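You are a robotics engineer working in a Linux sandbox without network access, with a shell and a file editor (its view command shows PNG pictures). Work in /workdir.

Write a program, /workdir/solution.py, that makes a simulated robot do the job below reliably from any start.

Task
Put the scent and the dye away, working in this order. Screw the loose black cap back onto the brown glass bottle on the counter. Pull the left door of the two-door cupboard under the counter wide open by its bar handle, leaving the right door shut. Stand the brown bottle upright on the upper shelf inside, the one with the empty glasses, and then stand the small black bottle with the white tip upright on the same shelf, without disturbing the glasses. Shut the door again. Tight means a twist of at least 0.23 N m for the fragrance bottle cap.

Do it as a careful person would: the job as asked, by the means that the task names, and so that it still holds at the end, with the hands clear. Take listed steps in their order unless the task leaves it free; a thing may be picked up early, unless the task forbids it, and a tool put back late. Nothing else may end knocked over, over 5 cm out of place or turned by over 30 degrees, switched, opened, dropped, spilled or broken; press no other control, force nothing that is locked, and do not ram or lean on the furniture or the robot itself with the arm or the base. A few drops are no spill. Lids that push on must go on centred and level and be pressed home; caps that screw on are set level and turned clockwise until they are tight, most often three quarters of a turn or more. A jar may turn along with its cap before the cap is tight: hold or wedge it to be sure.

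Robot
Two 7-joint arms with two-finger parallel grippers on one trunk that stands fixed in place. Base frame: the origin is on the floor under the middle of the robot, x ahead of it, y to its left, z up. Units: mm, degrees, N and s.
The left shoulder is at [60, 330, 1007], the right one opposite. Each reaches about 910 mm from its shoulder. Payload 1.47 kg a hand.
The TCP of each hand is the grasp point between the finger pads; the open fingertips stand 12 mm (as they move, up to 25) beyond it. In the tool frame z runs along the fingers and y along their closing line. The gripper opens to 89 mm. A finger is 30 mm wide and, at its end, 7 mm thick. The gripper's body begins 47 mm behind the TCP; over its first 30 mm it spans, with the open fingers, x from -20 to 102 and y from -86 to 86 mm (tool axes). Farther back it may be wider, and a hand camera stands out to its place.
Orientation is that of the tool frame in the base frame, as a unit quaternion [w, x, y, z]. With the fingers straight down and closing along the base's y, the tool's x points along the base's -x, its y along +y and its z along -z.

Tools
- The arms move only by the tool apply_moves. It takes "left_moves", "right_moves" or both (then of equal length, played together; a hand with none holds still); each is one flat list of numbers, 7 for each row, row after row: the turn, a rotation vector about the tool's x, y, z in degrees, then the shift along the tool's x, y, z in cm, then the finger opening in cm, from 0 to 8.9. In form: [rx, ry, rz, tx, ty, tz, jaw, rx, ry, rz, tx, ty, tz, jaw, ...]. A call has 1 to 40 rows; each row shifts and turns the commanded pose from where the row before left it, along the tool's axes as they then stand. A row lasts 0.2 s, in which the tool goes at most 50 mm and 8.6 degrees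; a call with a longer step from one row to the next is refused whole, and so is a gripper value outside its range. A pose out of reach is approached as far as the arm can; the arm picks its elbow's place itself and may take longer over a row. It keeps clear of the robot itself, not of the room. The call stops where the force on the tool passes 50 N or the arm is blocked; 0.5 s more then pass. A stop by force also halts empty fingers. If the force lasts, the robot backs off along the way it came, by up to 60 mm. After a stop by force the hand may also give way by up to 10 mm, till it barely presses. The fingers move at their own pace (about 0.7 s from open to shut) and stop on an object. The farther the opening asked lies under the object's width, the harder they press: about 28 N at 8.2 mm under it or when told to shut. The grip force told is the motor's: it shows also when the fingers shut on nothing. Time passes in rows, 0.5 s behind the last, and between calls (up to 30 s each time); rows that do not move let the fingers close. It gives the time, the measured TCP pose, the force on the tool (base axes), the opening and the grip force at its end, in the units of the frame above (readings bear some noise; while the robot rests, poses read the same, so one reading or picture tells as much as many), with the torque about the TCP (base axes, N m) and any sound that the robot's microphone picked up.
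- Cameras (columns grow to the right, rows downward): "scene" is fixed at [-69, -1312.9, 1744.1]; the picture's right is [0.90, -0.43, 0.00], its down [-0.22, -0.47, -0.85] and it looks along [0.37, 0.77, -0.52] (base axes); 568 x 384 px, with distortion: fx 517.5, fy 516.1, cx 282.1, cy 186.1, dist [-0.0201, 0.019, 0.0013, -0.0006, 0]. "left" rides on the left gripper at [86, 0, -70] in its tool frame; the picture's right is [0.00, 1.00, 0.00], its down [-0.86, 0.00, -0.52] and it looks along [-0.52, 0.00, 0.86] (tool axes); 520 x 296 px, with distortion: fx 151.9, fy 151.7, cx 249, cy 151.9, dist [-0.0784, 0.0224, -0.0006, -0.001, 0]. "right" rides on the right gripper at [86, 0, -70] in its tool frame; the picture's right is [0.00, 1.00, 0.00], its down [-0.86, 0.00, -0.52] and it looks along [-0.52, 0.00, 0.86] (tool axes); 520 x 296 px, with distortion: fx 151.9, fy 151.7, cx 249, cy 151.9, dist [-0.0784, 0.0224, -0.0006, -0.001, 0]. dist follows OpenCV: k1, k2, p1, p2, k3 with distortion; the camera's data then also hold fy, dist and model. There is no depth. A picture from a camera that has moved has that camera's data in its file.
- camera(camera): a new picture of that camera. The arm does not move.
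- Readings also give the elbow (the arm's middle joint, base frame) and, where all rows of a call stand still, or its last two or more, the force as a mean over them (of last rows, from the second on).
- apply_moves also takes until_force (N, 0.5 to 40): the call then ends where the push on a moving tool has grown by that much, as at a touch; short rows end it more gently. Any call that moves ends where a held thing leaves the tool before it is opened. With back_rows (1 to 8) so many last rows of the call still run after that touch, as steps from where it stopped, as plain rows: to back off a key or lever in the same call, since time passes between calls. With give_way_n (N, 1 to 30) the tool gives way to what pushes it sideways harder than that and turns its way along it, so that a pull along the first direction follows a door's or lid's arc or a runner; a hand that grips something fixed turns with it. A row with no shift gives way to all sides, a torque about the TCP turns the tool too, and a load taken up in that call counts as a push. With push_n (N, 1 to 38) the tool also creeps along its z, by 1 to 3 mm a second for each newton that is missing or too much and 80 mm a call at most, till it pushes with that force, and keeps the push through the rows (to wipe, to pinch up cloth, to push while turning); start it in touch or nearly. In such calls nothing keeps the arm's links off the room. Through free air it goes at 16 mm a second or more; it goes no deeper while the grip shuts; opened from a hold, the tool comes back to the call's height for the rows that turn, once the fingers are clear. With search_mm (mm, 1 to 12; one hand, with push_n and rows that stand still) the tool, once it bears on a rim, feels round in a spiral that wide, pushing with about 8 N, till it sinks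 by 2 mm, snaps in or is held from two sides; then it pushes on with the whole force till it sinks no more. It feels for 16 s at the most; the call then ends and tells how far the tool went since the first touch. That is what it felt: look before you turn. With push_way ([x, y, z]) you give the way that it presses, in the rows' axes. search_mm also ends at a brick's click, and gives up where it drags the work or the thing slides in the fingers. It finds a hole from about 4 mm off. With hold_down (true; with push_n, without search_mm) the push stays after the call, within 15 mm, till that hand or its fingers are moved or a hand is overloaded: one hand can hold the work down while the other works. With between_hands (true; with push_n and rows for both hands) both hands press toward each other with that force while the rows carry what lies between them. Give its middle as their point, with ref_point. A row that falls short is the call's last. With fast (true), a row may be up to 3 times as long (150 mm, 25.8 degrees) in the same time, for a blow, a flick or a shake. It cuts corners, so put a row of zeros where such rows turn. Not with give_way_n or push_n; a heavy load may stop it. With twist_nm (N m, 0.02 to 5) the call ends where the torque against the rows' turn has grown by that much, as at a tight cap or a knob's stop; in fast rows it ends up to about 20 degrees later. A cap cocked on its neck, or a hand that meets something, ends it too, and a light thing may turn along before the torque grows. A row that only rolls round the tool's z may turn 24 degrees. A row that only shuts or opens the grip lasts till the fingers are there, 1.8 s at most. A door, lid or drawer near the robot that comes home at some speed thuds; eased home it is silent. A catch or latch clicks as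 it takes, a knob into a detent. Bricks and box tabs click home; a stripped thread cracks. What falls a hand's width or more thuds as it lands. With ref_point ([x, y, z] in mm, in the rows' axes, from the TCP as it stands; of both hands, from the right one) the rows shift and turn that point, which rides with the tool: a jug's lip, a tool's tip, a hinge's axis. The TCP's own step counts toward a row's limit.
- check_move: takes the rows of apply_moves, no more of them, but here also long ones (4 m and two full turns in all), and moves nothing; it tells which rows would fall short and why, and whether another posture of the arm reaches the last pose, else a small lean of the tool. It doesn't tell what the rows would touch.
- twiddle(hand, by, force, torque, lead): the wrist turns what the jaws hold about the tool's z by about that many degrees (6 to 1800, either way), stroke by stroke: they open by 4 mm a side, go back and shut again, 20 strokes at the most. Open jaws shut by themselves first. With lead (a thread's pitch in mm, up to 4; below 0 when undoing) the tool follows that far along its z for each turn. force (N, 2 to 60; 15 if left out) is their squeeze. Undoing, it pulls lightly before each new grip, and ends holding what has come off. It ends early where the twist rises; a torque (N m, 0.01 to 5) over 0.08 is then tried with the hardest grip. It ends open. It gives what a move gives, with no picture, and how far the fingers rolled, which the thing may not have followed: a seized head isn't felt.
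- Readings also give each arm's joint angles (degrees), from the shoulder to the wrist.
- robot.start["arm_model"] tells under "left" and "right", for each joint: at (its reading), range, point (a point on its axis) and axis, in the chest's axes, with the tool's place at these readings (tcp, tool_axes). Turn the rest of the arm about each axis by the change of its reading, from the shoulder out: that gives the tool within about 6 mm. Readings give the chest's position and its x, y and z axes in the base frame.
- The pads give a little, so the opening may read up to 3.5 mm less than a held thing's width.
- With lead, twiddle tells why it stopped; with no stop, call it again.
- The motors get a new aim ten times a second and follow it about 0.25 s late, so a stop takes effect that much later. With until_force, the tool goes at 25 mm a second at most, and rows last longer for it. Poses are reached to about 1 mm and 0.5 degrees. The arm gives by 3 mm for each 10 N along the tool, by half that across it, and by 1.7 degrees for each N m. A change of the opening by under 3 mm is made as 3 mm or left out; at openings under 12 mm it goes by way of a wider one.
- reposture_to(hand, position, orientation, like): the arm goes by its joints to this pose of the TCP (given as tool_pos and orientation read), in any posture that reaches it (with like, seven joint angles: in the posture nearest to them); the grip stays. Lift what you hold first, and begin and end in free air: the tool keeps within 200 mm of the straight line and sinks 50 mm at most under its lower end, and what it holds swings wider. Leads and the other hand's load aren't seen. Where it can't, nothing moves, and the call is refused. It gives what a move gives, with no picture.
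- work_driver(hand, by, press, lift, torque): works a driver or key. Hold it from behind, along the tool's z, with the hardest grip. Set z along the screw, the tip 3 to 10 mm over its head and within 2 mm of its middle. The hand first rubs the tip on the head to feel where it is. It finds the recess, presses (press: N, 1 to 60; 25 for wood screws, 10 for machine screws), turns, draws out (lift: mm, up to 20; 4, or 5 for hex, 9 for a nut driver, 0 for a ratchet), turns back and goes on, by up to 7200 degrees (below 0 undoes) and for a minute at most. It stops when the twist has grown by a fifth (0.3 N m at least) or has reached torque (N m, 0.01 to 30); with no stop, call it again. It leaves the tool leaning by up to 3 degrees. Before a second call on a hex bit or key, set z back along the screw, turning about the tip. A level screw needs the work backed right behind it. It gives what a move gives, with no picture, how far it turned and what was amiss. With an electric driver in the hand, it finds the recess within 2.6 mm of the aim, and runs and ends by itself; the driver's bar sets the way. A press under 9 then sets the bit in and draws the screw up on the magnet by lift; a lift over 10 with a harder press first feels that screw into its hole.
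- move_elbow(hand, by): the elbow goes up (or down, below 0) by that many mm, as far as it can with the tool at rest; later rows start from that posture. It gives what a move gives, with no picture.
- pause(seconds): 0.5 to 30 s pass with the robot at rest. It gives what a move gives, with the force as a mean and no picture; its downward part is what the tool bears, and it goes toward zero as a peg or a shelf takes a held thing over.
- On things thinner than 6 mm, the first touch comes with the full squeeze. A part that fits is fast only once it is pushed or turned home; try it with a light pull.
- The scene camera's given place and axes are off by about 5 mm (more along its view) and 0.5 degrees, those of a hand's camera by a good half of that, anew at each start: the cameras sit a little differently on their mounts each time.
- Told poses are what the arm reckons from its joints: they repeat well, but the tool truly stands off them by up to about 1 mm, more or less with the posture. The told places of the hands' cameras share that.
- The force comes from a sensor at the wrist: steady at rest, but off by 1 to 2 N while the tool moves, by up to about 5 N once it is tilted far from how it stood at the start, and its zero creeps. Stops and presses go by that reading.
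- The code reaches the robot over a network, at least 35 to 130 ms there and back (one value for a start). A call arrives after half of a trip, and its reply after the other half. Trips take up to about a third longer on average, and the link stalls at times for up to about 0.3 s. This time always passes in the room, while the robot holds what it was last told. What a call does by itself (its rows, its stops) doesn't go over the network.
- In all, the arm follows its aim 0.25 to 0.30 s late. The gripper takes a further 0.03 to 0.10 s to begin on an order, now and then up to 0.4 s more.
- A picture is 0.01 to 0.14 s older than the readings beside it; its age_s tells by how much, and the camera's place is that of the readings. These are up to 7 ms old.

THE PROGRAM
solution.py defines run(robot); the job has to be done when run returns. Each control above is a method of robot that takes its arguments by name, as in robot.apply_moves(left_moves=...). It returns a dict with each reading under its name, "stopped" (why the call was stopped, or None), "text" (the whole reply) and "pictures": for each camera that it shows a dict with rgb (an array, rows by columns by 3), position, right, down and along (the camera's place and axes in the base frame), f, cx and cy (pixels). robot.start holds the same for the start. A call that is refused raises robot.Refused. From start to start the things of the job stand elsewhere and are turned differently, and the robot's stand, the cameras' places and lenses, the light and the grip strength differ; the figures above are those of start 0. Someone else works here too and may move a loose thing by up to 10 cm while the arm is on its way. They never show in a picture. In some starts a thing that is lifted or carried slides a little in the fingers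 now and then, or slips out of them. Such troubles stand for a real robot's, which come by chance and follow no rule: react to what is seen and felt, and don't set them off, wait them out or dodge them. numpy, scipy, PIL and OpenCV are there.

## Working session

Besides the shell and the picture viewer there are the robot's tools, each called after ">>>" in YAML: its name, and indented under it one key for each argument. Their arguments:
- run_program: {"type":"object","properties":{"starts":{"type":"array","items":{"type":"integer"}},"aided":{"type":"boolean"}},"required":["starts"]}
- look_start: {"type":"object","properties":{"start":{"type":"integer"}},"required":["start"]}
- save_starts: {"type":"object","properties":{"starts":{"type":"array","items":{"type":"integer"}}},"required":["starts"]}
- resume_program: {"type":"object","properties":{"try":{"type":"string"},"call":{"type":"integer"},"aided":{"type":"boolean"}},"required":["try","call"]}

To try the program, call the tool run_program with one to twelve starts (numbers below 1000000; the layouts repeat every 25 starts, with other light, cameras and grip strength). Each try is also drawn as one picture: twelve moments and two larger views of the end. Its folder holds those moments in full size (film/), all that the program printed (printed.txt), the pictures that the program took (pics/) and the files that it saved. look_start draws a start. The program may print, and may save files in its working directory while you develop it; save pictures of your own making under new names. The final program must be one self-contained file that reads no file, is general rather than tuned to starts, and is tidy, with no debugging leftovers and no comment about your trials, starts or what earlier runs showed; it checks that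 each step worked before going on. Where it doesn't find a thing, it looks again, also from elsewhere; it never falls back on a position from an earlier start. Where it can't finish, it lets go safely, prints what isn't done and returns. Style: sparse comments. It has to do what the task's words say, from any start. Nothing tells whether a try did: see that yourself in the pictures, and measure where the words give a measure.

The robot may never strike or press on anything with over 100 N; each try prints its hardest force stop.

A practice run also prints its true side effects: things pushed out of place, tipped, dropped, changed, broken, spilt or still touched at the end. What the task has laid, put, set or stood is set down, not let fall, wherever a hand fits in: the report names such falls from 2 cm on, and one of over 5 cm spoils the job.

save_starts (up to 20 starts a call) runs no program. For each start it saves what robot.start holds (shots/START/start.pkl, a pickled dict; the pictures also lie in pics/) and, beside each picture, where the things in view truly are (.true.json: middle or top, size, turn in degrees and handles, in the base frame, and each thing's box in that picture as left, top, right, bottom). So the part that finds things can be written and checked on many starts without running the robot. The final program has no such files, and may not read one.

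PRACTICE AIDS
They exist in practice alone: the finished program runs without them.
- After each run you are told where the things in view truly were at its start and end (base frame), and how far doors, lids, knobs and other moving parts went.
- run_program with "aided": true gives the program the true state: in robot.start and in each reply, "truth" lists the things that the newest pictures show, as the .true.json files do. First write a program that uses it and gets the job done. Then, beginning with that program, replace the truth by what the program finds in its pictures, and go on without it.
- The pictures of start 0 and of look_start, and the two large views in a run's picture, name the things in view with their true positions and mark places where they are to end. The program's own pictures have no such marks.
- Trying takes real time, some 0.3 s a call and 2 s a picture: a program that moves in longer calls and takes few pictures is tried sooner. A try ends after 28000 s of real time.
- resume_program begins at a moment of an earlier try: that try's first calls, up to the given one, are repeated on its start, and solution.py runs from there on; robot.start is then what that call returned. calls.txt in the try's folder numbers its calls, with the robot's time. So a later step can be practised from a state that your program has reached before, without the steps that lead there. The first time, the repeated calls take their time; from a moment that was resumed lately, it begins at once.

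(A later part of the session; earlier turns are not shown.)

```bash
cd /workdir; ls; wc -l dev/src/*.py; cat dev/mk.sh; cat dev/src/a_model.py
```

```text
__pycache__
dev
pics
runs
shots
solution.py
start0
  315 dev/src/a_model.py
  174 dev/src/b_plan.py
   93 dev/src/c_body.py
  355 dev/src/d_sight.py
  375 dev/src/e_work.py
  468 dev/src/f_job.py
 1780 total
#!/bin/bash
# usage: mk.sh [extra files]
cd /workdir; cat dev/src/*.py "$@" > solution.py; python3 -c "import runpy; runpy.run_path('solution.py')['run']" && wc -l solution.py; python3 -m pyflakes solution.py 2>/dev/null | head
"""Cap the scent bottle, open the cupboard, shelve scent and dye, shut the door (mm, degrees, N)."""
from collections import namedtuple

import cv2
import numpy as np
from scipy import ndimage, optimize
from scipy.sparse.csgraph import dijkstra
from scipy.spatial.transform import Rotation

HANDS = ('left', 'right')
UP = np.array([0., 0., 1.])

# Furniture measures. Cupboard frame: origin under the left door's hinge, u inward, v to the left.
TOP, SHELF, DECK = 910., 520., 740.
TOP_U, TOP_V, TOP_THICK = (-40., 588.), (-790., 510.), 40.
DOOR_WIDTH, DOOR_THICK = 385., 19.
BAR_U, BAR_V, RIGHT_BAR_V, BAR_Z = -38., -349., -422., (660., 832.)
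DECK_X, DECK_Y = (-130., 161.), (-455., 455.)

# Radius and height of the things and of their parts, and the balls (height, radius) that stand for them when held.
SIZE = {'bottle': (23.5, 104.), 'dye': (14., 95.), 'cap': (14., 18.)}
BULK = {'bottle': [(23.5, 70), (14, 104)], 'dye': [(14, 63), (10, 92)], 'cap': [(14, 18)]}
BALLS = {'bottle': [(28, 25), (55, 25), (88, 17)], 'dye': [(18, 15), (40, 15), (62, 15), (84, 12)], 'cap': [(12, 9)]}

# Arm hull as capsules: link, both ends from the shoulder with all joints at zero, radius.
HULL = [(0, (0, 0, -240), (0, 0, 0), 52), (0, (0, 50, 0), (0, 50, 0), 52),
        (1, (0, 80, 0), (0, 80, 125), 50), (1, (0, 40, 125), (0, 0, 125), 52), (1, (0, 0, 165), (0, 0, 200), 50),
        (2, (25, 20, 245), (52, 28, 293), 50), (2, (52, -15, 293), (52, -15, 293), 48),
        (3, (52, -62, 293), (-25, -60, 395), 46), (3, (-25, 0, 380), (-25, 0, 480), 47),
        (4, (-25, 0, 520), (-25, -55, 600), 42), (4, (-25, -52, 635), (-25, -52, 635), 41),
        (5, (-25, 0, 635), (-25, 32, 635), 42), (5, (-63, 22, 637), (-101, 0, 635), 44),
        (5, (-101, 0, 668), (-101, 0, 700), 42), (6, (-101, 0, 735), (-101, 0, 735), 44)]
PALM = [(0, y, -118, 37) for y in (-20, 20)] + [(0, y, -88, 32) for y in (-24, 0, 24)] + \
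       [(x, y, -59, 13) for x in (-10, 10) for y in (-36, -12, 12, 36)] + \
       [(-42, y, z, 16) for y in (-8, 8) for z in (-113, -90)] + [(92, 0, -78, 19), (68, 0, -98, 10), (50, 0, -111, 10)]
ARM_MARGIN, PALM_MARGIN = 10., 3.


class Trouble(Exception):
    """A step did not work out."""


def rot_z(angle):
    a = np.radians(np.asarray(angle, float))
    c, s, o = np.cos(a), np.sin(a), np.zeros_like(a)
    return np.stack([c, -s, o, s, c, o, o, o, o + 1], -1).reshape(a.shape + (3, 3))


def aim(yaw, pitch, roll=0.):
    """Tool axes pointing along yaw, pitch below level; the camera is on top at roll 0."""
    c, s = np.cos(np.radians(pitch)), np.sin(np.radians(pitch))
    return rot_z(yaw) @ np.array([[s, 0, c], [0, -1, 0], [c, 0, -s]]) @ rot_z(roll)


def bearing(v):
    return np.degrees(np.arctan2(v[1], v[0]))


def turn_between(R0, R1):
    """Rotation vectors (base axes, radians) that take R0 to R1."""
    E = R1 @ np.swapaxes(R0, -1, -2)
    v = np.stack([E[..., 2, 1] - E[..., 1, 2], E[..., 0, 2] - E[..., 2, 0], E[..., 1, 0] - E[..., 0, 1]], -1) / 2
    s = np.linalg.norm(v, axis=-1, keepdims=True)
    return v * np.arctan2(s, (np.trace(E, axis1=-2, axis2=-1)[..., None] - 1) / 2) / np.maximum(s, 1e-12)


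def between(a, b, n):
    """n poses from just after pose a up to pose b."""
    w = Rotation.from_matrix(b[1] @ a[1].T).as_rotvec()
    return [(a[0] + (b[0] - a[0]) * f, Rotation.from_rotvec(w * f).as_matrix() @ a[1]) for f in np.arange(1, n + 1) / n]


def spaced(poses, step, turn):
    """Poses along the given ones, from after the first on, with steps no longer than given."""
    out = []
    for a, b in zip(poses, poses[1:]):
        out += between(a, b, int(span(a, b, step, turn)) + 1)
    return out


def span(a, b, step, turn):
    return max(np.linalg.norm(b[0] - a[0]) / step, np.degrees(Rotation.from_matrix(b[1] @ a[1].T).magnitude()) / turn)


def thinned(poses):
    """The poses after the first, without those that one row can skip."""
    out = poses[:1]
    for pose, after in zip(poses[1:], poses[2:]):
        if span(out[-1], after, 45, 7) >= 1:
            out.append(pose)
    return out[1:] + poses[-1:]


def tip_reach(jaw):
    """How far the fingertips stand beyond the TCP."""
    return np.sqrt(55. ** 2 - ((jaw - 18) / 2) ** 2) - 30


def finger_balls(jaw):
    tip, half = tip_reach(jaw), jaw / 2
    side = [(x, half + dy, tip - dz, 7) for x in (-8, 8) for dy, dz in ((3, 7), (4, 19), (6, 31))]
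    side += [(0, half + 13, tip - 46, 13), (0, half + 28, tip - 62, 13), (0, half / 2 + 36, -74, 12)]
    return np.array(side + [(x, -y, z, r) for x, y, z, r in side])


def block(centre, yaw, half, z, radius=0., handle=False):
    """An upright box with rounded sides. The fingers may touch a handle."""
    return centre[0], centre[1], np.cos(np.radians(yaw)), np.sin(np.radians(yaw)), *half, *z, radius, handle


def post(foot, radius, height):
    return block(foot, 0, (0, 0), (foot[2], foot[2] + height), radius)


def distance_to(X, blocks):
    x, y, z = np.ascontiguousarray(np.moveaxis(X, -1, 0), np.float32)
    best = np.full(x.shape, 1e8, np.float32)
    for cx, cy, c, s, hx, hy, z0, z1, radius, _ in np.array(blocks, np.float32):
        dx, dy = x - cx, y - cy
        a, b = np.maximum(np.abs(dx * c + dy * s) - hx, 0), np.maximum(np.abs(dy * c - dx * s) - hy, 0)
        flat = np.maximum(np.sqrt(a * a + b * b) - radius, 0)
        best = np.minimum(best, flat ** 2 + np.maximum(np.maximum(z0 - z, z - z1), 0) ** 2)
    return np.sqrt(best)


class Cupboard:
    """The counter with its cupboard, placed by the left door's hinge and its inward direction."""

    def __init__(self, x, y, yaw):
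        self.hinge, self.yaw = np.array([x, y, 0.]), yaw

    def at(self, u, v, z, door=0.):
        return self.hinge + np.stack(np.broadcast_arrays(u, v, z), -1) @ rot_z(self.yaw - door).T

    def local(self, p):
        return (p - self.hinge) @ rot_z(self.yaw)

    def bears(self, p, margin):
        u, v, _ = self.local(p)
        return TOP_U[0] + margin < u < TOP_U[1] - margin and TOP_V[0] + margin < v < TOP_V[1] - margin

    def box(self, u, v, z, door=0., handle=False):
        return block(self.at(np.mean(u), np.mean(v), 0, door), self.yaw - door,
                     (np.ptp(u) / 2, np.ptp(v) / 2), z, 0., handle)

    def blocks(self, door, touch=()):
        bar = (BAR_U - 6, 0)
        return [self.box(TOP_U, TOP_V, (TOP - TOP_THICK - 2, TOP)),
                self.box((DOOR_THICK, 590), (-20, 515), (0, 870)), self.box((-44, 20), (50, 515), (0, 830)),
                self.box((0, 590), (-785, -DOOR_WIDTH), (0, 870)),
                self.box(bar, (RIGHT_BAR_V - 6, RIGHT_BAR_V + 6), BAR_Z),
                self.box((30, 590), (-400, 0), (0, SHELF)), self.box((20, 590), (-400, 0), (848, 870)),
                self.box((215, 590), (-400, 0), (SHELF, SHELF + 100)),
                self.box((590, 900), (-2000, 900), (0, 2500)), self.box((-2000, 900), (515, 900), (0, 2500)),
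                self.box((330, 590), TOP_V, (1230, 1650)), self.box((-2000, 900), (-2000, -1100), (0, 1050)),
                self.box((0, DOOR_THICK), (-DOOR_WIDTH, 0), (150, 868), door, 'door' in touch),
                self.box(bar, (BAR_V - 6, BAR_V + 6), BAR_Z, door, 'bar' in touch),
                block((np.mean(DECK_X), 0), 0, (np.ptp(DECK_X) / 2, DECK_Y[1]), (680, DECK)),
                post((0, 0, 0), 110, 700), post((-100, 0, DECK), 45, 1000)]

    def widest(self, gap):
        """How far the door opens before it comes within gap of the robot's platform."""
        for door in np.arange(0, 90.1, .25):
            edge = self.at(np.array([0, DOOR_THICK, BAR_U - 6]), np.array([-DOOR_WIDTH, -DOOR_WIDTH, BAR_V]), 0, door)
            if ((edge[:, 0] < DECK_X[1] + gap) & (np.abs(edge[:, 1]) < DECK_Y[1] + gap)).any():
                break
        return door


class Arm:
    """Batch kinematics (joints in radians) and hull of one arm."""

    def __init__(self, model, chest):
        P, A = np.array(model['point'], float), np.array(model['axis'], float)
        A /= np.linalg.norm(A, axis=1)[:, None]
        tcp, T = np.array(model['tcp'], float), np.array(model['tool_axes'], float).T
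        for i in range(7):
            R = Rotation.from_rotvec(-np.radians(model['at'][i]) * A[i]).as_matrix()
            P[i + 1:], A[i + 1:] = (P[i + 1:] - P[i]) @ R.T + P[i], A[i + 1:] @ R.T
            tcp, T = R @ (tcp - P[i]) + P[i], R @ T
        self.points, self.axes = np.vstack([P, tcp]) + chest, A
        self.tool = Rotation.from_matrix(T).as_matrix()
        self.skew = np.array([np.cross(np.eye(3), a) for a in A])
        self.low, self.high = np.radians(np.array(model['range']).T)
        self.shoulder = self.points[0]
        self.hull = [[] for _ in range(7)]
        for link, a, b, r in HULL:
            for x in np.linspace(a, b, int(np.ceil(np.linalg.norm(np.subtract(a, b)) / r)) + 1):
                self.hull[link].append([*(x + self.shoulder - self.points[link]), r + ARM_MARGIN])

    def frames(self, q):
        q = np.atleast_2d(q)
        o, R = np.empty((len(q), 8, 3)), np.empty((len(q), 8, 3, 3))
        M, x = np.eye(3), self.shoulder
        for i, K in enumerate(self.skew):
            a = q[:, i, None, None]
            M = M @ (np.eye(3) + np.sin(a) * K + (1 - np.cos(a)) * (K @ K))
            o[:, i], R[:, i] = x, M
            x = x + M @ (self.points[i + 1] - self.points[i])
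        o[:, 7], R[:, 7] = x, M @ self.tool
        return o, R

    def poses(self, q):
        o, R = self.frames(q)
        return o[:, 7], R[:, 7]

    def jacobian(self, q):
        o, R = self.frames(q)
        w = np.einsum('nijk,ik->nij', R[:, :7], self.axes)
        return o[:, 7], R[:, 7], np.concatenate([np.cross(w, o[:, 7:] - o[:, :7]) / 300, w], 2)

    def solve(self, q, p, R, rounds, damping=1e-4):
        """Least joint motion to the poses, as the arm itself moves; gives joints and the miss in mm."""
        q = np.atleast_2d(q)
        for i in range(rounds + 1):
            x, M, J = self.jacobian(q)
            miss = np.concatenate([(p - x) / 300, turn_between(M, R)], 1)
            if i == rounds or np.abs(miss).max() < 2e-4:
                return q, np.linalg.norm(miss, axis=1) * 300
            d = (J @ np.linalg.solve(np.swapaxes(J, 1, 2) @ J + damping * np.eye(6), miss[..., None]))[..., 0]
            q = np.clip(q + d / np.maximum(1, np.abs(d).max(1, keepdims=True) / .6), self.low, self.high)

    def agility(self, q):
        J = self.jacobian(q)[2]
        return np.sqrt(np.abs(np.linalg.eigvalsh(np.swapaxes(J, 1, 2) @ J)[:, 0]))

    def slack(self, q):
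        return np.degrees(np.minimum(q - self.low, self.high - q).min(-1))


class Space:
    """One arm with its jaw opening and load among blocks and the other arm's balls."""

    def __init__(self, arm, jaw, blocks, other=None, load=None):
        self.arm, self.other, self.load = arm, other, load
        self.fixed, self.handles = [b for b in blocks if not b[-1]], [b for b in blocks if b[-1]]
        fingers = finger_balls(jaw)
        self.hand = np.vstack([np.array(PALM) + (0, 0, 0, PALM_MARGIN), fingers] + ([load.balls()] if load else []))
        self.parts = [np.array(h) for h in arm.hull] + [self.hand]
        self.link = np.concatenate([[i] * len(part) for i, part in enumerate(self.parts)])
        self.radius = np.concatenate([part[:, 3] for part in self.parts])
        self.first_palm = len(self.link) - len(self.hand)
        self.first_finger = self.first_palm + len(PALM)

    def centres(self, q):
        o, R = self.arm.frames(q)
        return np.concatenate([o[:, i, None] + part[:, :3] @ np.swapaxes(R[:, i], 1, 2)
                               for i, part in enumerate(self.parts)], 1)

    def balls(self, q):
        return np.c_[self.centres(q)[0], self.radius]

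    def outer_gaps(self, X, first):
        """Gaps of the balls from number first on, with centres X, to all that is not this arm."""
        d = distance_to(X, self.fixed)
        if self.handles:
            n = self.first_finger - first
            d[:, :n] = np.minimum(d[:, :n], distance_to(X[:, :n], self.handles))
        if self.other is not None:
            B = self.other.astype(np.float32)
            flat = X.reshape(-1, 3).astype(np.float32)
            near = ((flat > (B[:, :3] - B[:, 3:]).min(0) - 130) & (flat < (B[:, :3] + B[:, 3:]).max(0) + 130)).all(1)
            x = flat[near]
            square = (x * x).sum(1)[:, None] - 2 * x @ B[:, :3].T + (B[:, :3] ** 2).sum(1)
            apart = np.full(len(flat), 1e3, np.float32)
            apart[near] = (np.sqrt(np.abs(square)) - B[:, 3]).min(1)
            d = np.minimum(d, apart.reshape(d.shape))
        return d - self.radius[first:]

    def hand_gap(self, p, R):
        return self.outer_gaps(p[:, None] + self.hand[:, :3] @ np.swapaxes(R, 1, 2), self.first_palm).min(1)

    def gaps(self, q):
        """Smallest gap of links, palm and fingers with load, for each posture."""
        X = self.centres(q)
        first = np.argmax(self.link == 1)
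        d = self.outer_gaps(X[:, first:], first)
        out = np.minimum.reduceat(d, [0, self.first_palm - first, self.first_finger - first], 1)
        X = X.astype(np.float32)
        for a, below, spare in ((self.link == 4, 1, ARM_MARGIN), (self.link == 5, 2, ARM_MARGIN), (self.link == 6, 3, ARM_MARGIN),
                                (self.link == 7, 4, ARM_MARGIN), (self.link >= 5, 0, -ARM_MARGIN)):
            b = self.link <= below
            A, B = X[:, a], X[:, b]
            square = (A * A).sum(2)[:, :, None] - 2 * A @ np.swapaxes(B, 1, 2) + (B * B).sum(2)[:, None]
            own = (np.sqrt(np.abs(square)) - self.radius[a, None] - self.radius[b]).min((1, 2))
            out[:, 0] = np.minimum(out[:, 0], own + spare)
        return out


class Load:
    """A held thing: its foot and its up direction in the tool's axes, now and as it was gripped."""

    def __init__(self, name, foot, up):
        self.name, self.foot, self.up = name, foot, up
        self.gripped, self.seen_off = (foot, up), np.zeros(3)

    def balls(self):
        return np.array([[*(self.foot + self.up * z), r] for z, r in BALLS[self.name]])

    def lean(self, R):
        return np.degrees(np.arccos(np.clip((R @ self.up)[..., 2], -1, 1)))

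    def levelled(self, R, share=1.):
        """The tool's axes R, turned to hold the thing upright."""
        axis = np.cross(R @ self.up, UP)
        axis *= (share * np.radians(self.lean(R)) / np.maximum(np.linalg.norm(axis, axis=-1), 1e-9))[..., None]
        return Rotation.from_rotvec(axis).as_matrix() @ R

    def slid(self, slips):
        """Feet and up directions after slips: the top goes down, toward the hand and across, and tilts with that."""
        down, back, across, tilt = slips.T[..., None]
        foot, up = self.gripped
        toward, angle = np.cross((0, 1, 0), up), np.radians(back + tilt)
        ups = np.cos(angle) * up + np.sin(angle) * toward
        return foot + (80 - down) * up + back * toward + across * (0, 1, 0) - 80 * ups, ups
```

```bash
cd /workdir; cat dev/src/b_plan.py dev/src/c_body.py
```

```text
RNG = np.random.default_rng(1)
SEED_RANGE = np.radians([[-110, -60, -110, 30, -170, -80, -160], [110, 90, 110, 160, 170, 140, 160]])
JOINT_WEIGHT = np.array([1.5, 1.5, 1.2, 1.2, .8, .8, .5])
HOVER, CARRY, ARCHES = TOP + 165, 24., (0, TOP + 220, TOP + 450)


def hardship(arm, q, gaps):
    """Penalty terms per posture for nearness to things, to joint limits and to singularities."""
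    return np.c_[np.exp(-gaps / (25, 15, 12)) * (1.5, 1, 1), np.exp(-arm.slack(q) / 12), 2 * np.exp(-arm.agility(q) / .05)]


def drive(spaces, P, R, q):
    """Take each posture along its tool path; gives the numbers, joints and hardship of those that stay clear."""
    arm = spaces[0].arm
    rows, Q, worst = np.arange(len(q)), q[:, None], np.zeros((len(q), 5))
    for t, space in enumerate(spaces):
        q, miss = arm.solve(Q[:, -1], P[rows, t], R[rows, t], 5)
        gaps = space.gaps(q)
        ok = (miss < 1) & (arm.slack(q) > 3) & (np.abs(q - Q[:, -1]).max(1) < .7) & (gaps.min(1) > 0)
        worst = np.maximum(worst, hardship(arm, q, gaps))
        rows, Q, worst = rows[ok], np.concatenate([Q, q[:, None]], 1)[ok], worst[ok]
        if not len(rows):
            break
    return rows, Q[:, 1:], worst.sum(1)


def stacked(paths):
    return np.array([[p for p, _ in path] for path in paths]), np.array([[R for _, R in path] for path in paths])


def leads(p0, R0, p1, R1, height):
    """Tool paths from the poses p0, R0 to the poses p1, R1 that arch toward the height and are steep at the lower end."""
    f, p0, p1 = np.linspace(0, 1, 19)[1:, None], p0[:, None], p1[:, None]
    share = f + f * (1 - f) * np.clip((p0 - p1)[..., 2:] / 300, -1, 1) * (height > 0)
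    share = share * share * (3 - 2 * share)
    arch = 3 * f * (1 - f) * ((1 - f) * np.maximum(height - p0[..., 2:], 0) + f * np.maximum(height - p1[..., 2:], 0))
    turns = Rotation.from_matrix(R1 @ np.swapaxes(R0, 1, 2)).as_rotvec()[:, None] * share
    return (p0 + (p1 - p0) * np.where(UP, f * f * (3 - 2 * f), share) + arch * UP,
            Rotation.from_rotvec(turns.reshape(-1, 3)).as_matrix().reshape(len(p1), -1, 3, 3) @ R0[:, None])


def onward_cost(spaces, paths, q, travel):
    """For each posture, the hardship of lifting off, going to its path and along it, if no other posture is needed."""
    (p0, R0), (P, R) = travel.arm.poses(q), stacked(paths)
    X, M = leads(p0 + CARRY * UP, R0, P[:, 0], R[:, 0], ARCHES[1])
    rows, _, costs = drive([travel] * X.shape[1] + spaces, np.hstack([X, P]), np.hstack([M, R]), q)
    cost = np.full(len(q), np.inf)
    cost[rows] = costs
    return cost


def options(spaces, paths, extra, near, travel, tries=2400, keep=240):
    """Rank ways to run one of the tool paths (lists of poses, one space for each pose) from the posture near.

    Gives (cost, path number, joints along it, tool poses that lead there or None), cheapest first."""
    arm = spaces[0].arm
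    P, R = stacked(paths)
    extra = np.broadcast_to(extra, len(paths))
    alive = np.flatnonzero(np.linalg.norm(P - 247 * R[..., 2] - arm.shoulder, axis=2).max(1) < 725)
    for t, space in enumerate(spaces):
        if len(alive):
            alive = alive[space.hand_gap(P[alive, t], R[alive, t]) > 0]
    if not len(alive):
        return []
    found = []

    def effort(q):
        return .15 * np.linalg.norm((q - near) * JOINT_WEIGHT, axis=-1)

    def add(q, which, surcharge, lead):
        rows, Q, cost = drive(spaces, P[which], R[which], q)
        found.extend((c + effort(way[0]) + extra[which[i]] + surcharge[i], which[i], way, lead(i))
                     for c, i, way in zip(cost, rows, Q))

    which = np.resize(RNG.permutation(alive), min(tries, 60 * len(alive)))
    q, miss = arm.solve(RNG.uniform(*SEED_RANGE, (len(which), 7)), P[which, 0], R[which, 0], 18, 1e-3)
    ok = (miss < 3) & (arm.slack(q) > 3)
    q, which = q[ok], which[ok]
    if len(q):
        gaps = spaces[0].gaps(q)
        guess = hardship(arm, q, gaps).sum(1) + effort(q) + extra[which] + RNG.uniform(0, .7, len(q))
        order = [i for i in np.argsort(guess) if gaps[i].min() > 0]
        for first in range(0, len(order), keep):
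            part = order[first:first + keep]
            add(q[part], which[part], np.full(len(part), 3. if travel.load else 1.), lambda i: None)
            if len(found) > keep // 3:
                break

    promise = extra + 20 + RNG.uniform(0, .5, len(paths))
    for cost, i, _, _ in found:
        promise[i] = min(promise[i], cost)
    which = alive[np.argsort(promise[alive])[:keep // 2]]
    for number, height in enumerate(ARCHES):
        X, M = leads(*arm.poses(near), P[which, 0], R[which, 0], height)
        rows, Q, cost = drive([travel] * X.shape[1], X, M, np.tile(near, (len(which), 1)))
        if len(rows):
            add(Q[:, -1], which[rows], .3 * cost + .1 * number, lambda i: list(zip(X[rows[i]], M[rows[i]])))
            which = np.delete(which, rows[cost < 1.5])
        if not len(which):
            break
    return sorted(found, key=lambda option: option[0])


def rehearse(space, q, poses):
    """The joints with which the arm runs along the poses from the posture q, or None if it would not stay clear."""
    arm, path = space.arm, [q]
    for p, R in spaced([[part[0] for part in arm.poses(q)]] + list(poses), 20, 6):
        q, miss = arm.solve(path[-1], p, R, 4)
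        if miss[0] > 2:
            return None
        path.append(q[0])
    gaps = space.gaps(np.array(path))
    return path if (gaps > np.minimum(gaps[0] - 2, 0)).all() else None


def line(q0, q1, step=.05):
    return np.linspace(q0, q1, int(np.linalg.norm((q1 - q0) * JOINT_WEIGHT) / step) + 2)


def route(space, q0, q1, lean=28.):
    """A clear joint path from q0 to q1 that keeps a load upright, or None (two random trees, then short cuts)."""
    arm, load = space.arm, space.load
    ends = np.array([q0, q1])
    end_gaps = space.gaps(ends)
    if load:
        lean = max(lean, load.lean(arm.poses(ends)[1]).max() + 3)

    def apart(a, b):
        return np.linalg.norm((a[:, None] - b) * JOINT_WEIGHT, axis=2)

    def clear(q):
        need = np.minimum(wanted, (np.minimum(end_gaps, wanted) - 2 + 40 * apart(q, ends)[..., None]).min(1))
        ok = (space.gaps(q) > need).all(1) & (arm.slack(q) > min(2, arm.slack(ends).min() - .5))
        return ok & (load.lean(arm.poses(q)[1]) < lean) if load else ok

    def levelled(q):
        p, R = arm.poses(q)
        return arm.solve(q, p, load.levelled(R), 4, 1e-2)[0]

    def grown(tree, goals):
        nearest = apart(goals, tree[0]).argmin(1)
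        way = goals - tree[0][nearest]
        way *= .06 / np.maximum(np.linalg.norm(way * JOINT_WEIGHT, axis=1, keepdims=True), .36)
        steps = tree[0][nearest, None] + way[:, None] * np.arange(1, 7)[:, None]
        free = np.cumprod(clear(steps.reshape(-1, 7)).reshape(-1, 6), 1).sum(1)
        return np.vstack([tree[0], steps[free > 1, free[free > 1] - 1]]), np.r_[tree[1], nearest[free > 1]]

    def branch(tree, i):
        return [tree[0][i]] + (branch(tree, tree[1][i]) if i else [])

    def shortened(path):
        for _ in range(60):
            i, j = np.sort(RNG.choice(len(path), 2, replace=False))
            cut = line(path[i], path[j])
            if len(cut) < j - i and clear(cut).all():
                path = np.vstack([path[:i], cut, path[j + 1:]])
        return path

    for wanted, rounds in ((22, 14), (10, 30)):
        trees, tried = [(ends[:1], [0]), (ends[1:], [0])], set()
        for _ in range(rounds):
            distance = apart(trees[0][0], trees[1][0])
            pairs = [(i, distance[i].argmin()) for i in np.argsort(distance.min(1))]
            for i, j in [pair for pair in pairs if pair not in tried][:3]:
                tried.add((i, j))
                if clear(line(trees[0][0][i], trees[1][0][j])).all():
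                    stops = branch(trees[0], i)[::-1] + branch(trees[1], j)
                    return shortened(np.vstack([q0] + [line(a, b)[1:] for a, b in zip(stops, stops[1:])]))
            nodes = np.vstack([tree[0] for tree in trees])
            goals = nodes[RNG.integers(len(nodes), size=30)] + RNG.normal(0, .5, (30, 7)) * RNG.uniform(.2, 1.3, (30, 1))
            trees = [grown(tree, levelled(goals) if load else goals) for tree in trees]
    return None


class Body:
    """The robot's two arms: readings, moves and pictures."""

    def __init__(self, robot):
        self.robot, self.now = robot, robot.start
        chest = np.array(self.now['chest position'], float)
        self.arms = {hand: Arm(self.now['arm_model'][hand], chest) for hand in HANDS}
        self.jaw = {hand: min(self.width(hand), 89.) for hand in HANDS}

    def call(self, tool, **arguments):
        try:
            self.now = getattr(self.robot, tool)(**arguments)
        except self.robot.Refused as refusal:
            raise Trouble(f'{tool} was refused ({refusal})')
        return self.now['stopped']

    def pose(self, hand):
        w, x, y, z = self.now[hand + '_orientation']
        return np.array(self.now[hand + '_tool_pos'], float), Rotation.from_quat([x, y, z, w]).as_matrix()

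    def joints(self, hand):
        return np.radians(self.now[hand + '_joint angles'])

    def force(self, hand):
        return np.array(self.now[hand + '_force'], float)

    def torque(self, hand):
        return np.array(self.now[hand + '_wrist_torque'], float)

    def width(self, hand):
        return self.now[hand + '_gripper_width']

    def rows(self, hand, rows, **feel):
        """Play rows of turn (degrees) and shift (mm) in the tool's axes; gives why it stopped, if it did."""
        rows = np.array(rows, float)
        rows = np.c_[rows[:, :3], rows[:, 3:] / 10, np.full(len(rows), self.jaw[hand] / 10)]
        for first in range(0, len(rows), 40):
            if self.call('apply_moves', **{hand + '_moves': rows[first:first + 40].ravel().tolist()}, **feel):
                break
        return self.now['stopped']

    def move(self, hand, poses, step=30., turn=7., aimed=None, **feel):
        """Go along the poses; aimed is the pose last asked for, where a force holds the tool off it."""
        way = [aimed or self.pose(hand)]
        way += spaced(way + list(poses), step, turn)
        return self.rows(hand, [[*Rotation.from_matrix(R0.T @ R1).as_rotvec(degrees=True), *(R0.T @ (p1 - p0))]
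                                for (p0, R0), (p1, R1) in zip(way, way[1:])], **feel)

    def shift(self, hand, by, step=30., **feel):
        p, R = self.pose(hand)
        return self.move(hand, [(p + by, R)], step, **feel)

    def grip(self, hand, jaw):
        self.jaw[hand] = float(np.clip(jaw, 0, 89))
        self.rows(hand, np.zeros((1, 6)))
        return self.width(hand)

    def rest(self, seconds=.5):
        self.call('pause', seconds=seconds)

    def follow(self, hand, path, space):
        """Take the arm along a joint path: by rows where its own posture stays near, else by its joints."""
        arm = self.arms[hand]
        P, R = arm.poses(path)
        needed = np.minimum(space.gaps(path), 20) - 6
        at = 0
        while at < len(path) - 1 or np.abs(self.joints(hand) - path[-1]).max() > np.radians(4):
            q, ahead = self.joints(hand), []
            for i in range(at + 1, len(path)):
                q, miss = arm.solve(q, P[i], R[i], 3)
                if miss[0] > 1 or np.abs(q - path[i]).max() > np.radians(9) or arm.agility(q)[0] < .04:
                    break
                ahead.append(q[0])
            count = np.argmin(np.r_[(space.gaps(np.array(ahead)) > needed[at + 1:][:len(ahead)]).all(1), 0]) if ahead else 0
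            if count > 2 or 0 < count == len(path) - 1 - at:
                stopped = self.move(hand, zip(P[at + 1:at + 1 + count], R[at + 1:]), 45, 8)
                at += count
            else:
                last = at == len(path) - 1
                near = np.abs(path[at + 1:] - self.joints(hand)).max(1) < np.radians(13)
                at = min(at + max(np.argmin(np.r_[near, 0]), 1), len(path) - 1)
                x, y, z, w = Rotation.from_matrix(R[at]).as_quat()
                stopped = self.call('reposture_to', hand=hand, position=P[at].tolist(), orientation=[w, x, y, z],
                                    like=np.degrees(path[at]).tolist())
                if last and not stopped:
                    break
            if stopped:
                raise Trouble(f'the {hand} arm was stopped ({stopped})')
            if np.abs(self.joints(hand) - path[at]).max() > np.radians(20):
                return False
        return True
```

```bash
cd /workdir; cat dev/src/e_work.py
```

```text
OTHER = {'left': 'right', 'right': 'left'}
JAW = {'bottle': 76., 'dye': 58., 'cap': 48.}
SAFE_LEAN = {'bottle': 17., 'dye': 11., 'cap': 30.}
BAR_JAW = 42.
SIDE_PITCHES = (12, 20, 28, 36, 44)
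Plan = namedtuple('Plan', 'cost hand tag path joints lead spaces travel')


class NoWay(Trouble):
    """No clear way was found for the arm."""


def raised(pose, by):
    return pose[0] + by * UP, pose[1]


def backed(pose, by):
    return pose[0] - by * pose[1][:, 2], pose[1]


def chain(poses, counts):
    """The poses with so many steps from each to the next."""
    return poses[:1] + [pose for a, b, n in zip(poses, poses[1:], counts) for pose in between(a, b, n)]


def grasp(name, foot, yaw, pitch):
    R = aim(yaw, pitch)
    if name == 'cap':
        return foot + (3.5 + 15 * R[2, 0]) * UP - 24.5 * R[:, 2], R
    return foot + (SIZE[name][1] - 38 if pitch > 60 else .4 * SIZE[name][1]) * UP, R


def way_in(pose):
    """From above down to a grasp on the counter, in six poses."""
    before = backed(pose, 80)
    return chain([raised(before, max(HOVER - before[0][2], 30)), before, pose], (3, 2))


class Workplace:
    """What is known of the room, and the ways of looking, reaching, taking and setting down in it."""

    def __init__(self, robot):
        self.body = Body(robot)
        self.cupboard, self.door, self.clutter = None, 0., []
        self.things, self.load = {}, dict.fromkeys(HANDS)
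        self.loose = ['bottle', 'dye', 'cap']
        self.views, self.setbacks = [], 0

    def view(self, camera, pictures=None):
        pictures = pictures or self.body.robot.camera(camera=camera)['pictures']
        balls = []
        for hand in HANDS:
            p, R = self.body.pose(hand)
            space = Space(self.body.arms[hand], self.body.width(hand), [], load=self.load[hand])
            own = np.vstack([space.hand, [(0, y, -64, 24) for y in range(-40, 41, 10)]])
            balls += [space.balls(self.body.joints(hand))[:space.first_palm], np.c_[p + own[:, :3] @ R.T, own[:, 3]]]
        return View(pictures[camera], np.vstack(balls))

    def standing(self):
        held = [load.name for load in self.load.values() if load]
        return [name for name in self.loose if name not in held]

    def survey(self, pictures=None):
        """Find the counter and what stands on it with all cameras, from other places too where need be."""
        views = [self.view(camera, pictures) for camera in ('scene', *HANDS)]
        for hand, ahead in ((None, 0), ('right', 420), ('left', 420), ('right', 600), ('left', 600)):
            if hand and self.cupboard:
                self.attempt(self.hover, hand, ahead)
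            elif hand:
                self.body.rows(hand, [[0, 0, 15 if ahead < 500 else -15, 0, 0, 0]] * 2)
            if hand:
                views += [self.view(hand), self.view('scene')]
            self.cupboard = self.cupboard or find_cupboard(views)
            if self.cupboard:
                things = find_things(views, self.cupboard, self.standing())
                self.things.update(things)
                if len(things) == len(self.standing()):
                    break
        if not self.cupboard:
            raise Trouble('the counter was not found')
        if not self.views:
            self.views, self.clutter = views, find_clutter(views, self.cupboard, things)
        for name in set(self.standing()) - set(things):
            self.things.pop(name, None)

    def where(self, name):
        if name not in self.things:
            raise Trouble(f'the {name} was not found')
        return self.things[name]

    def look(self, hand, wanted, again=True):
        """Update the things from a hand's camera; tells whether all still stand about where they were thought."""
        view, still = self.view(hand), True
        if view.at[2] > HOVER and not self.door:
            self.views.append(view)
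        for name, fits in view.sightings(self.standing(), self.cupboard, self.things).items():
            old = self.things.get(name)
            fits = [foot for fit, foot in fits if fit > CHANCE_FIT[name] + .12 and np.linalg.norm(foot - view.at) < 520
                    and (old is None or np.linalg.norm(foot - old) < 135)
                    and (name == wanted or view.shows(foot + 25 * CIRCLE + SIZE[name][1] * np.arange(2)[:, None, None] * UP))]
            if fits:
                moved = old is None or np.linalg.norm(fits[0] - old) > 16
                if moved or name == wanted:
                    self.things[name] = fits[0]
                still &= not moved
            elif name == wanted and again:
                pose = self.body.pose(hand)
                self.go(hand, [raised(backed(pose, 50), 20)])
                still &= self.look(hand, wanted, False)
                self.go(hand, [pose])
                break
            elif name == wanted:
                raise Trouble(f'the {name} is not where it was')
        return still

    def space(self, hand, jaw, touch=(), load=None, door=None, roof=False, other=None):
        """The room as this arm meets it; its fingers may touch the things named."""
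        blocks = self.cupboard.blocks(self.door if door is None else door, touch) + self.clutter
        for name, foot in self.things.items():
            if not (load and load.name == name):
                margin = 0 if name in touch else 5
                blocks += [block(foot, 0, (0, 0), (foot[2], foot[2] + z), r + margin, name in touch) for r, z in BULK[name]]
        if roof:
            blocks.append(self.cupboard.box(TOP_U, TOP_V, (TOP, TOP + 100)))
        if other is None:
            other = self.balls(OTHER[hand])
        return Space(self.body.arms[hand], jaw, blocks, other, load)

    def balls(self, hand):
        return Space(self.body.arms[hand], self.body.width(hand), [], load=self.load[hand]).balls(self.body.joints(hand))

    def plans(self, hand, candidates, spaces, travel):
        """Ranked plans for candidates of the form (extra cost, tag, tool path)."""
        if not candidates:
            return []
        extra, tags, paths = zip(*candidates)
        return [Plan(cost, hand, tags[i], paths[i], joints, lead, spaces, travel)
                for cost, i, joints, lead in options(spaces, paths, extra, self.body.joints(hand), travel)]

    def approach(self, plans, purpose):
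        """Bring the hand to the beginning of the best plan that has a clear way to it."""
        plans = sorted(plans, key=lambda plan: plan.cost + RNG.normal(0, .25 * self.setbacks))
        for plan in plans[:2] + [plan for plan in plans[2:] if plan.lead][:6] + plans[2:40:10]:
            if plan.lead:
                if not rehearse(plan.travel, self.body.joints(plan.hand), plan.lead):
                    continue
                self.go(plan.hand, thinned([self.body.pose(plan.hand)] + plan.lead), 45)
                if np.abs(self.body.joints(plan.hand) - plan.joints[0]).max() < np.radians(10):
                    return plan
            for _ in range(3):
                way = route(plan.travel, self.body.joints(plan.hand), plan.joints[0])
                if way is None:
                    break
                if self.body.follow(plan.hand, way, plan.travel):
                    self.go(plan.hand, plan.path[:1], 45)
                    return plan
        raise NoWay(f'no way was found {purpose}')

    def go(self, hand, poses, step=30., **how):
        if self.body.move(hand, poses, step, **how):
            raise Trouble(f"the {hand} hand was stopped ({self.body.now['stopped']})")

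    def attempt(self, action, *arguments):
        try:
            action(*arguments)
            return True
        except Trouble as trouble:
            print(f'Trouble: {trouble}.')
            return False

    def hover(self, hand, ahead):
        """Hold the hand high, so far from its shoulder toward the counter."""
        shoulder, space = self.body.arms[hand].shoulder, self.space(hand, 89, roof=True)
        to = rot_z(bearing(self.cupboard.at(100, -280, 0) - shoulder))[:, 0]
        candidates = [(0, None, [(shoulder + ahead * to + 170 * UP, aim(bearing(to), pitch, roll))])
                      for pitch in (60, 75) for roll in (0, 150, 180, 210)]
        self.body.jaw[hand] = 89.
        self.approach(self.plans(hand, candidates, [space], space), 'to look over the counter')

    def park(self, hand):
        """Put an idle hand out of the other's way."""
        shoulder = self.body.arms[hand].shoulder
        spot = shoulder + (250, np.sign(shoulder[1]) * 40, 240)
        if np.linalg.norm(self.body.pose(hand)[0] - spot) > 110:
            space = self.space(hand, self.body.jaw[hand], roof=True)
            candidates = [(abs(shift) / 200, None, [(spot + (0, shift, 0), aim(yaw, pitch, roll))]) for shift in (-70, 0, 70)
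                          for yaw in (-40, 0, 40) for pitch in (50, 70, 90) for roll in range(0, 360, 90)]
            self.approach(self.plans(hand, candidates, [space], space), f'to park the {hand} hand')

    def grasp_plans(self, hand, name, pitches, extra=lambda yaw, pitch: 0):
        foot = self.where(name)
        toward = bearing(foot - self.body.arms[hand].shoulder)
        candidates = [(extra(toward + turn, pitch), (toward + turn, pitch), way_in(grasp(name, foot, toward + turn, pitch)))
                      for pitch in pitches for turn in (range(-180, 180, 10) if pitch == 90 else range(-80, 81, 10))]
        spaces = [self.space(hand, JAW[name])] * 4 + [self.space(hand, JAW[name], [name])] * 2
        return self.plans(hand, candidates, spaces, self.space(hand, JAW[name], roof=True))

    def close_in(self, name, planner):
        """Go down to a thing by the best of the planner's plans, looking on the way; gives that plan."""
        for _ in range(4):
            foot, plans = self.where(name), planner()
            for hand in {plan.hand for plan in plans}:
                self.body.jaw[hand] = JAW[name]
            plan = self.approach(plans, f'to the {name}')
            if not self.look(plan.hand, name):
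                continue
            if plan.path[5][1][2, 2] > -.8:
                self.go(plan.hand, [(p + self.things[name] - foot, R) for p, R in plan.path[3:4]])
                if not self.look(plan.hand, name):
                    self.go(plan.hand, plan.path[:1])
                    continue
            plan = plan._replace(path=[(p + self.things[name] - foot, R) for p, R in plan.path])
            self.go(plan.hand, plan.path[5:6], 22)
            return plan
        raise Trouble(f'the {name} kept moving')

    def shut_on(self, hand, name):
        width = self.body.grip(hand, 0)
        if not -5 < width - 2 * SIZE[name][0] < 3:
            raise Trouble(f'the {name} was not gripped (opening {width} mm)')

    def shape(self, name):
        return 'open bottle' if name == 'bottle' and 'cap' in self.loose else name

    def lift(self, hand, name):
        """Take the gripped thing as the hand's load, raise it a little and see that it has come along."""
        p, R = self.body.pose(hand)
        load = self.load[hand] = Load(name, R.T @ (self.things.pop(name) - p) * (1, 0, 1), R.T @ UP)
        if name != 'cap':
            load.seen_off = R.T @ self.view(hand).find_upright(self.shape(name), p + R @ load.foot, (6, 6, 6))[0]
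        self.go(hand, [raised((p, R), CARRY)], 12)
        self.inspect(hand)
        if np.linalg.norm(load.foot - load.gripped[0]) > 12 or load.lean(R) > 9:
            raise Trouble(f'the {name} slid in the fingers')

    def still_held(self, hand):
        if self.body.width(hand) < 18:
            raise Trouble(f'the {self.load[hand].name} slipped out of the fingers')

    def inspect(self, hand):
        """Look how the load sits in the fingers; tells whether that is still about as thought."""
        load, (p, R) = self.load[hand], self.body.pose(hand)
        self.still_held(hand)
        if load.name == 'cap':
            return True

        def poses(slips):
            feet, ups = load.slid(slips)
            return p + (feet + load.seen_off) @ R.T, ups @ R.T

        foot, up = load.slid(self.view(hand).fit_outline(self.shape(load.name), poses, (-2, -14, -1, -2), (48, 34, 1, 2), 1500)[0])
        if np.linalg.norm(foot - load.foot) < 5 and up @ load.up > np.cos(np.radians(3.5)):
            return True
        load.foot, load.up = foot, up
        return False

    def take(self, name, planner):
        hand = self.close_in(name, planner).hand
        self.shut_on(hand, name)
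        self.lift(hand, name)
        return hand

    def setting_plans(self, hand, load, R, spots, turns, shelf=False):
        """Plans to set a load, now held at R, down at one of the spots (extra cost, foot), turned by one of turns."""
        candidates, R = [], load.levelled(R)
        for extra, foot in spots:
            for turn in turns:
                down = foot - rot_z(turn) @ R @ load.foot, rot_z(turn) @ R
                ahead = rot_z(bearing(down[1][:, 2]))[:, 0]
                for front in (80, 140) * shelf:
                    depth = (self.cupboard.local(foot)[0] + front) / (ahead @ rot_z(self.cupboard.yaw)[:, 0])
                    entry = down[0] + 40 * UP - min(depth, 290) * ahead, down[1]
                    candidates.append((extra, foot, chain([entry, raised(down, 30), down, backed(down, 70), raised(entry, 20)],
                                                          (5, 1, 2, 4))))
                if not shelf:
                    candidates.append((extra, foot, [raised(down, CARRY)] + way_in(down)[::-1]))
        loaded, free = self.space(hand, 2 * SIZE[load.name][0], load=load), self.space(hand, JAW[load.name])
        return self.plans(hand, candidates, [loaded] * (6 if shelf else 1) + [free] * (7 if shelf else 6), loaded)

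    def set_down(self, hand, planner):
        """Carry the hand's load to its place, lower it till it stands, let go, draw back and see it stand."""
        load = self.load[hand]
        for _ in range(4):
            plan = self.approach(planner(), f'to set the {load.name} down')
            if self.inspect(hand):
                break
        else:
            raise Trouble(f'the {load.name} keeps sliding')
        down = int(np.argmin([p[2] for p, _ in plan.path]))
        if down > 1:
            self.go(hand, [plan.path[down - 1]], 35)
        foot = self.stand_up(hand, plan.tag[2])
        self.body.grip(hand, JAW[load.name])
        self.load[hand], self.things[load.name] = None, foot
        stands = load.name == 'cap'
        for pose in (backed(self.body.pose(hand), 70), plan.path[-1]):
            self.go(hand, [pose])
            stands = stands or self.view(hand).find_upright(self.shape(load.name), foot, (10, 10, 5))[1] > .2
        if not stands:
            del self.things[load.name]
            raise Trouble(f'the {load.name} is not seen standing')

    def stand_up(self, hand, ground):
        """Lower the load till it touches the ground, righting it where it has tilted; gives its foot."""
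        load = self.load[hand]
        for tries_left in (3, 2, 1, 0):
            p, R = self.body.pose(hand)
            touched = self.body.shift(hand, (ground - 20 - (p + R @ load.foot)[2]) * UP, 4, until_force=4.)
            self.inspect(hand)
            p, R = self.body.pose(hand)
            foot = np.r_[(p + R @ load.foot)[:2], ground]
            if not touched or (p + R @ load.foot)[2] > ground + 12:
                raise Trouble(f'the {load.name} found no ground')
            if load.lean(R) < 5.5 or not tries_left:
                break
            ways = [[raised((p, R), 8), (foot + 14 * UP - M @ load.foot, M), (foot - M @ load.foot, M)]
                    for M in (load.levelled(R, share) for share in (1, .6, .3))]
            ways = [way for way in ways if rehearse(self.space(hand, JAW[load.name]), self.body.joints(hand), way)]
            if not ways:
                break
            self.go(hand, ways[0][:2], 15)
        if load.lean(R) > SAFE_LEAN[load.name]:
            raise Trouble(f'the {load.name} leans too far to stand')
        return foot

    def spots(self, name, merit, also=()):
        """The best free places on the counter as (cost, foot); merit gives the cost of places for the purpose."""
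        grid = self.cupboard.at(np.arange(TOP_U[0] + 45, 200, 15.)[:, None], np.arange(-690, 200, 20.), TOP)
        feet = np.vstack([*grid, *also])
        cost = merit(feet) + self.crowding(name, feet)
        best = []
        for i in np.argsort(cost):
            if len(best) < 8 and all(np.linalg.norm(feet[i] - foot) > 35 for _, foot in best):
                best.append((cost[i], feet[i]))
        return best

    def crowding(self, name, feet):
        others = [post(foot, *SIZE[other]) for other, foot in self.things.items() if other != name]
        room = distance_to(feet + 5 * UP, others + self.clutter + [self.cupboard.box((588, 600), TOP_V, (0, 2000))])
        return 3 * ramp(room, 135, 60) + 20 * (room < 50) + ramp(self.cupboard.local(feet)[:, 0] - TOP_U[0], 65, 15)

    def reach_of(self, hand, feet):
        return np.linalg.norm((feet - self.body.arms[hand].shoulder)[..., :2], axis=-1)

    def put_on_counter(self, hand, merit, also=()):
        load = self.load[hand]
        spots = self.spots(load.name, merit, also)
        self.set_down(hand, lambda: self.setting_plans(hand, load, self.body.pose(hand)[1], spots, range(-60, 61, 10)))

    def put_down(self, hand):
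        """Put the load on the counter, right below if there is room."""
        p, R = self.body.pose(hand)
        below = np.r_[(p + R @ self.load[hand].foot)[:2], TOP]

        def merit(feet):
            way = np.linalg.norm(feet - below, axis=-1)
            return way / 200 + (way > 1) * (4 + 6 * ramp(self.reach_of(hand, feet), 650, 720))

        self.put_on_counter(hand, merit, [below] if self.cupboard.bears(below, 24) else [])

    def fetch(self, name, merit):
        """Bring a thing to a better place on the counter, with whichever hand can."""
        spot = self.spots(name, merit)[0][1]
        hands = [hand for hand in HANDS if max(self.reach_of(hand, np.array([spot, self.where(name)]))) < 890]
        pitches = (90, 76, 62) if name == 'cap' else (*SIDE_PITCHES, 90)

        def fitting(hand):
            far = self.reach_of(hand, spot)
            return lambda yaw, pitch: 5 * (far > 910 - 2.6 * pitch) + (name == 'cap') * (90 - pitch) / 50

        hand = self.take(name, lambda: [plan for hand in hands for plan in self.grasp_plans(hand, name, pitches, fitting(hand))])
        self.put_on_counter(hand, merit)
        return hand
```

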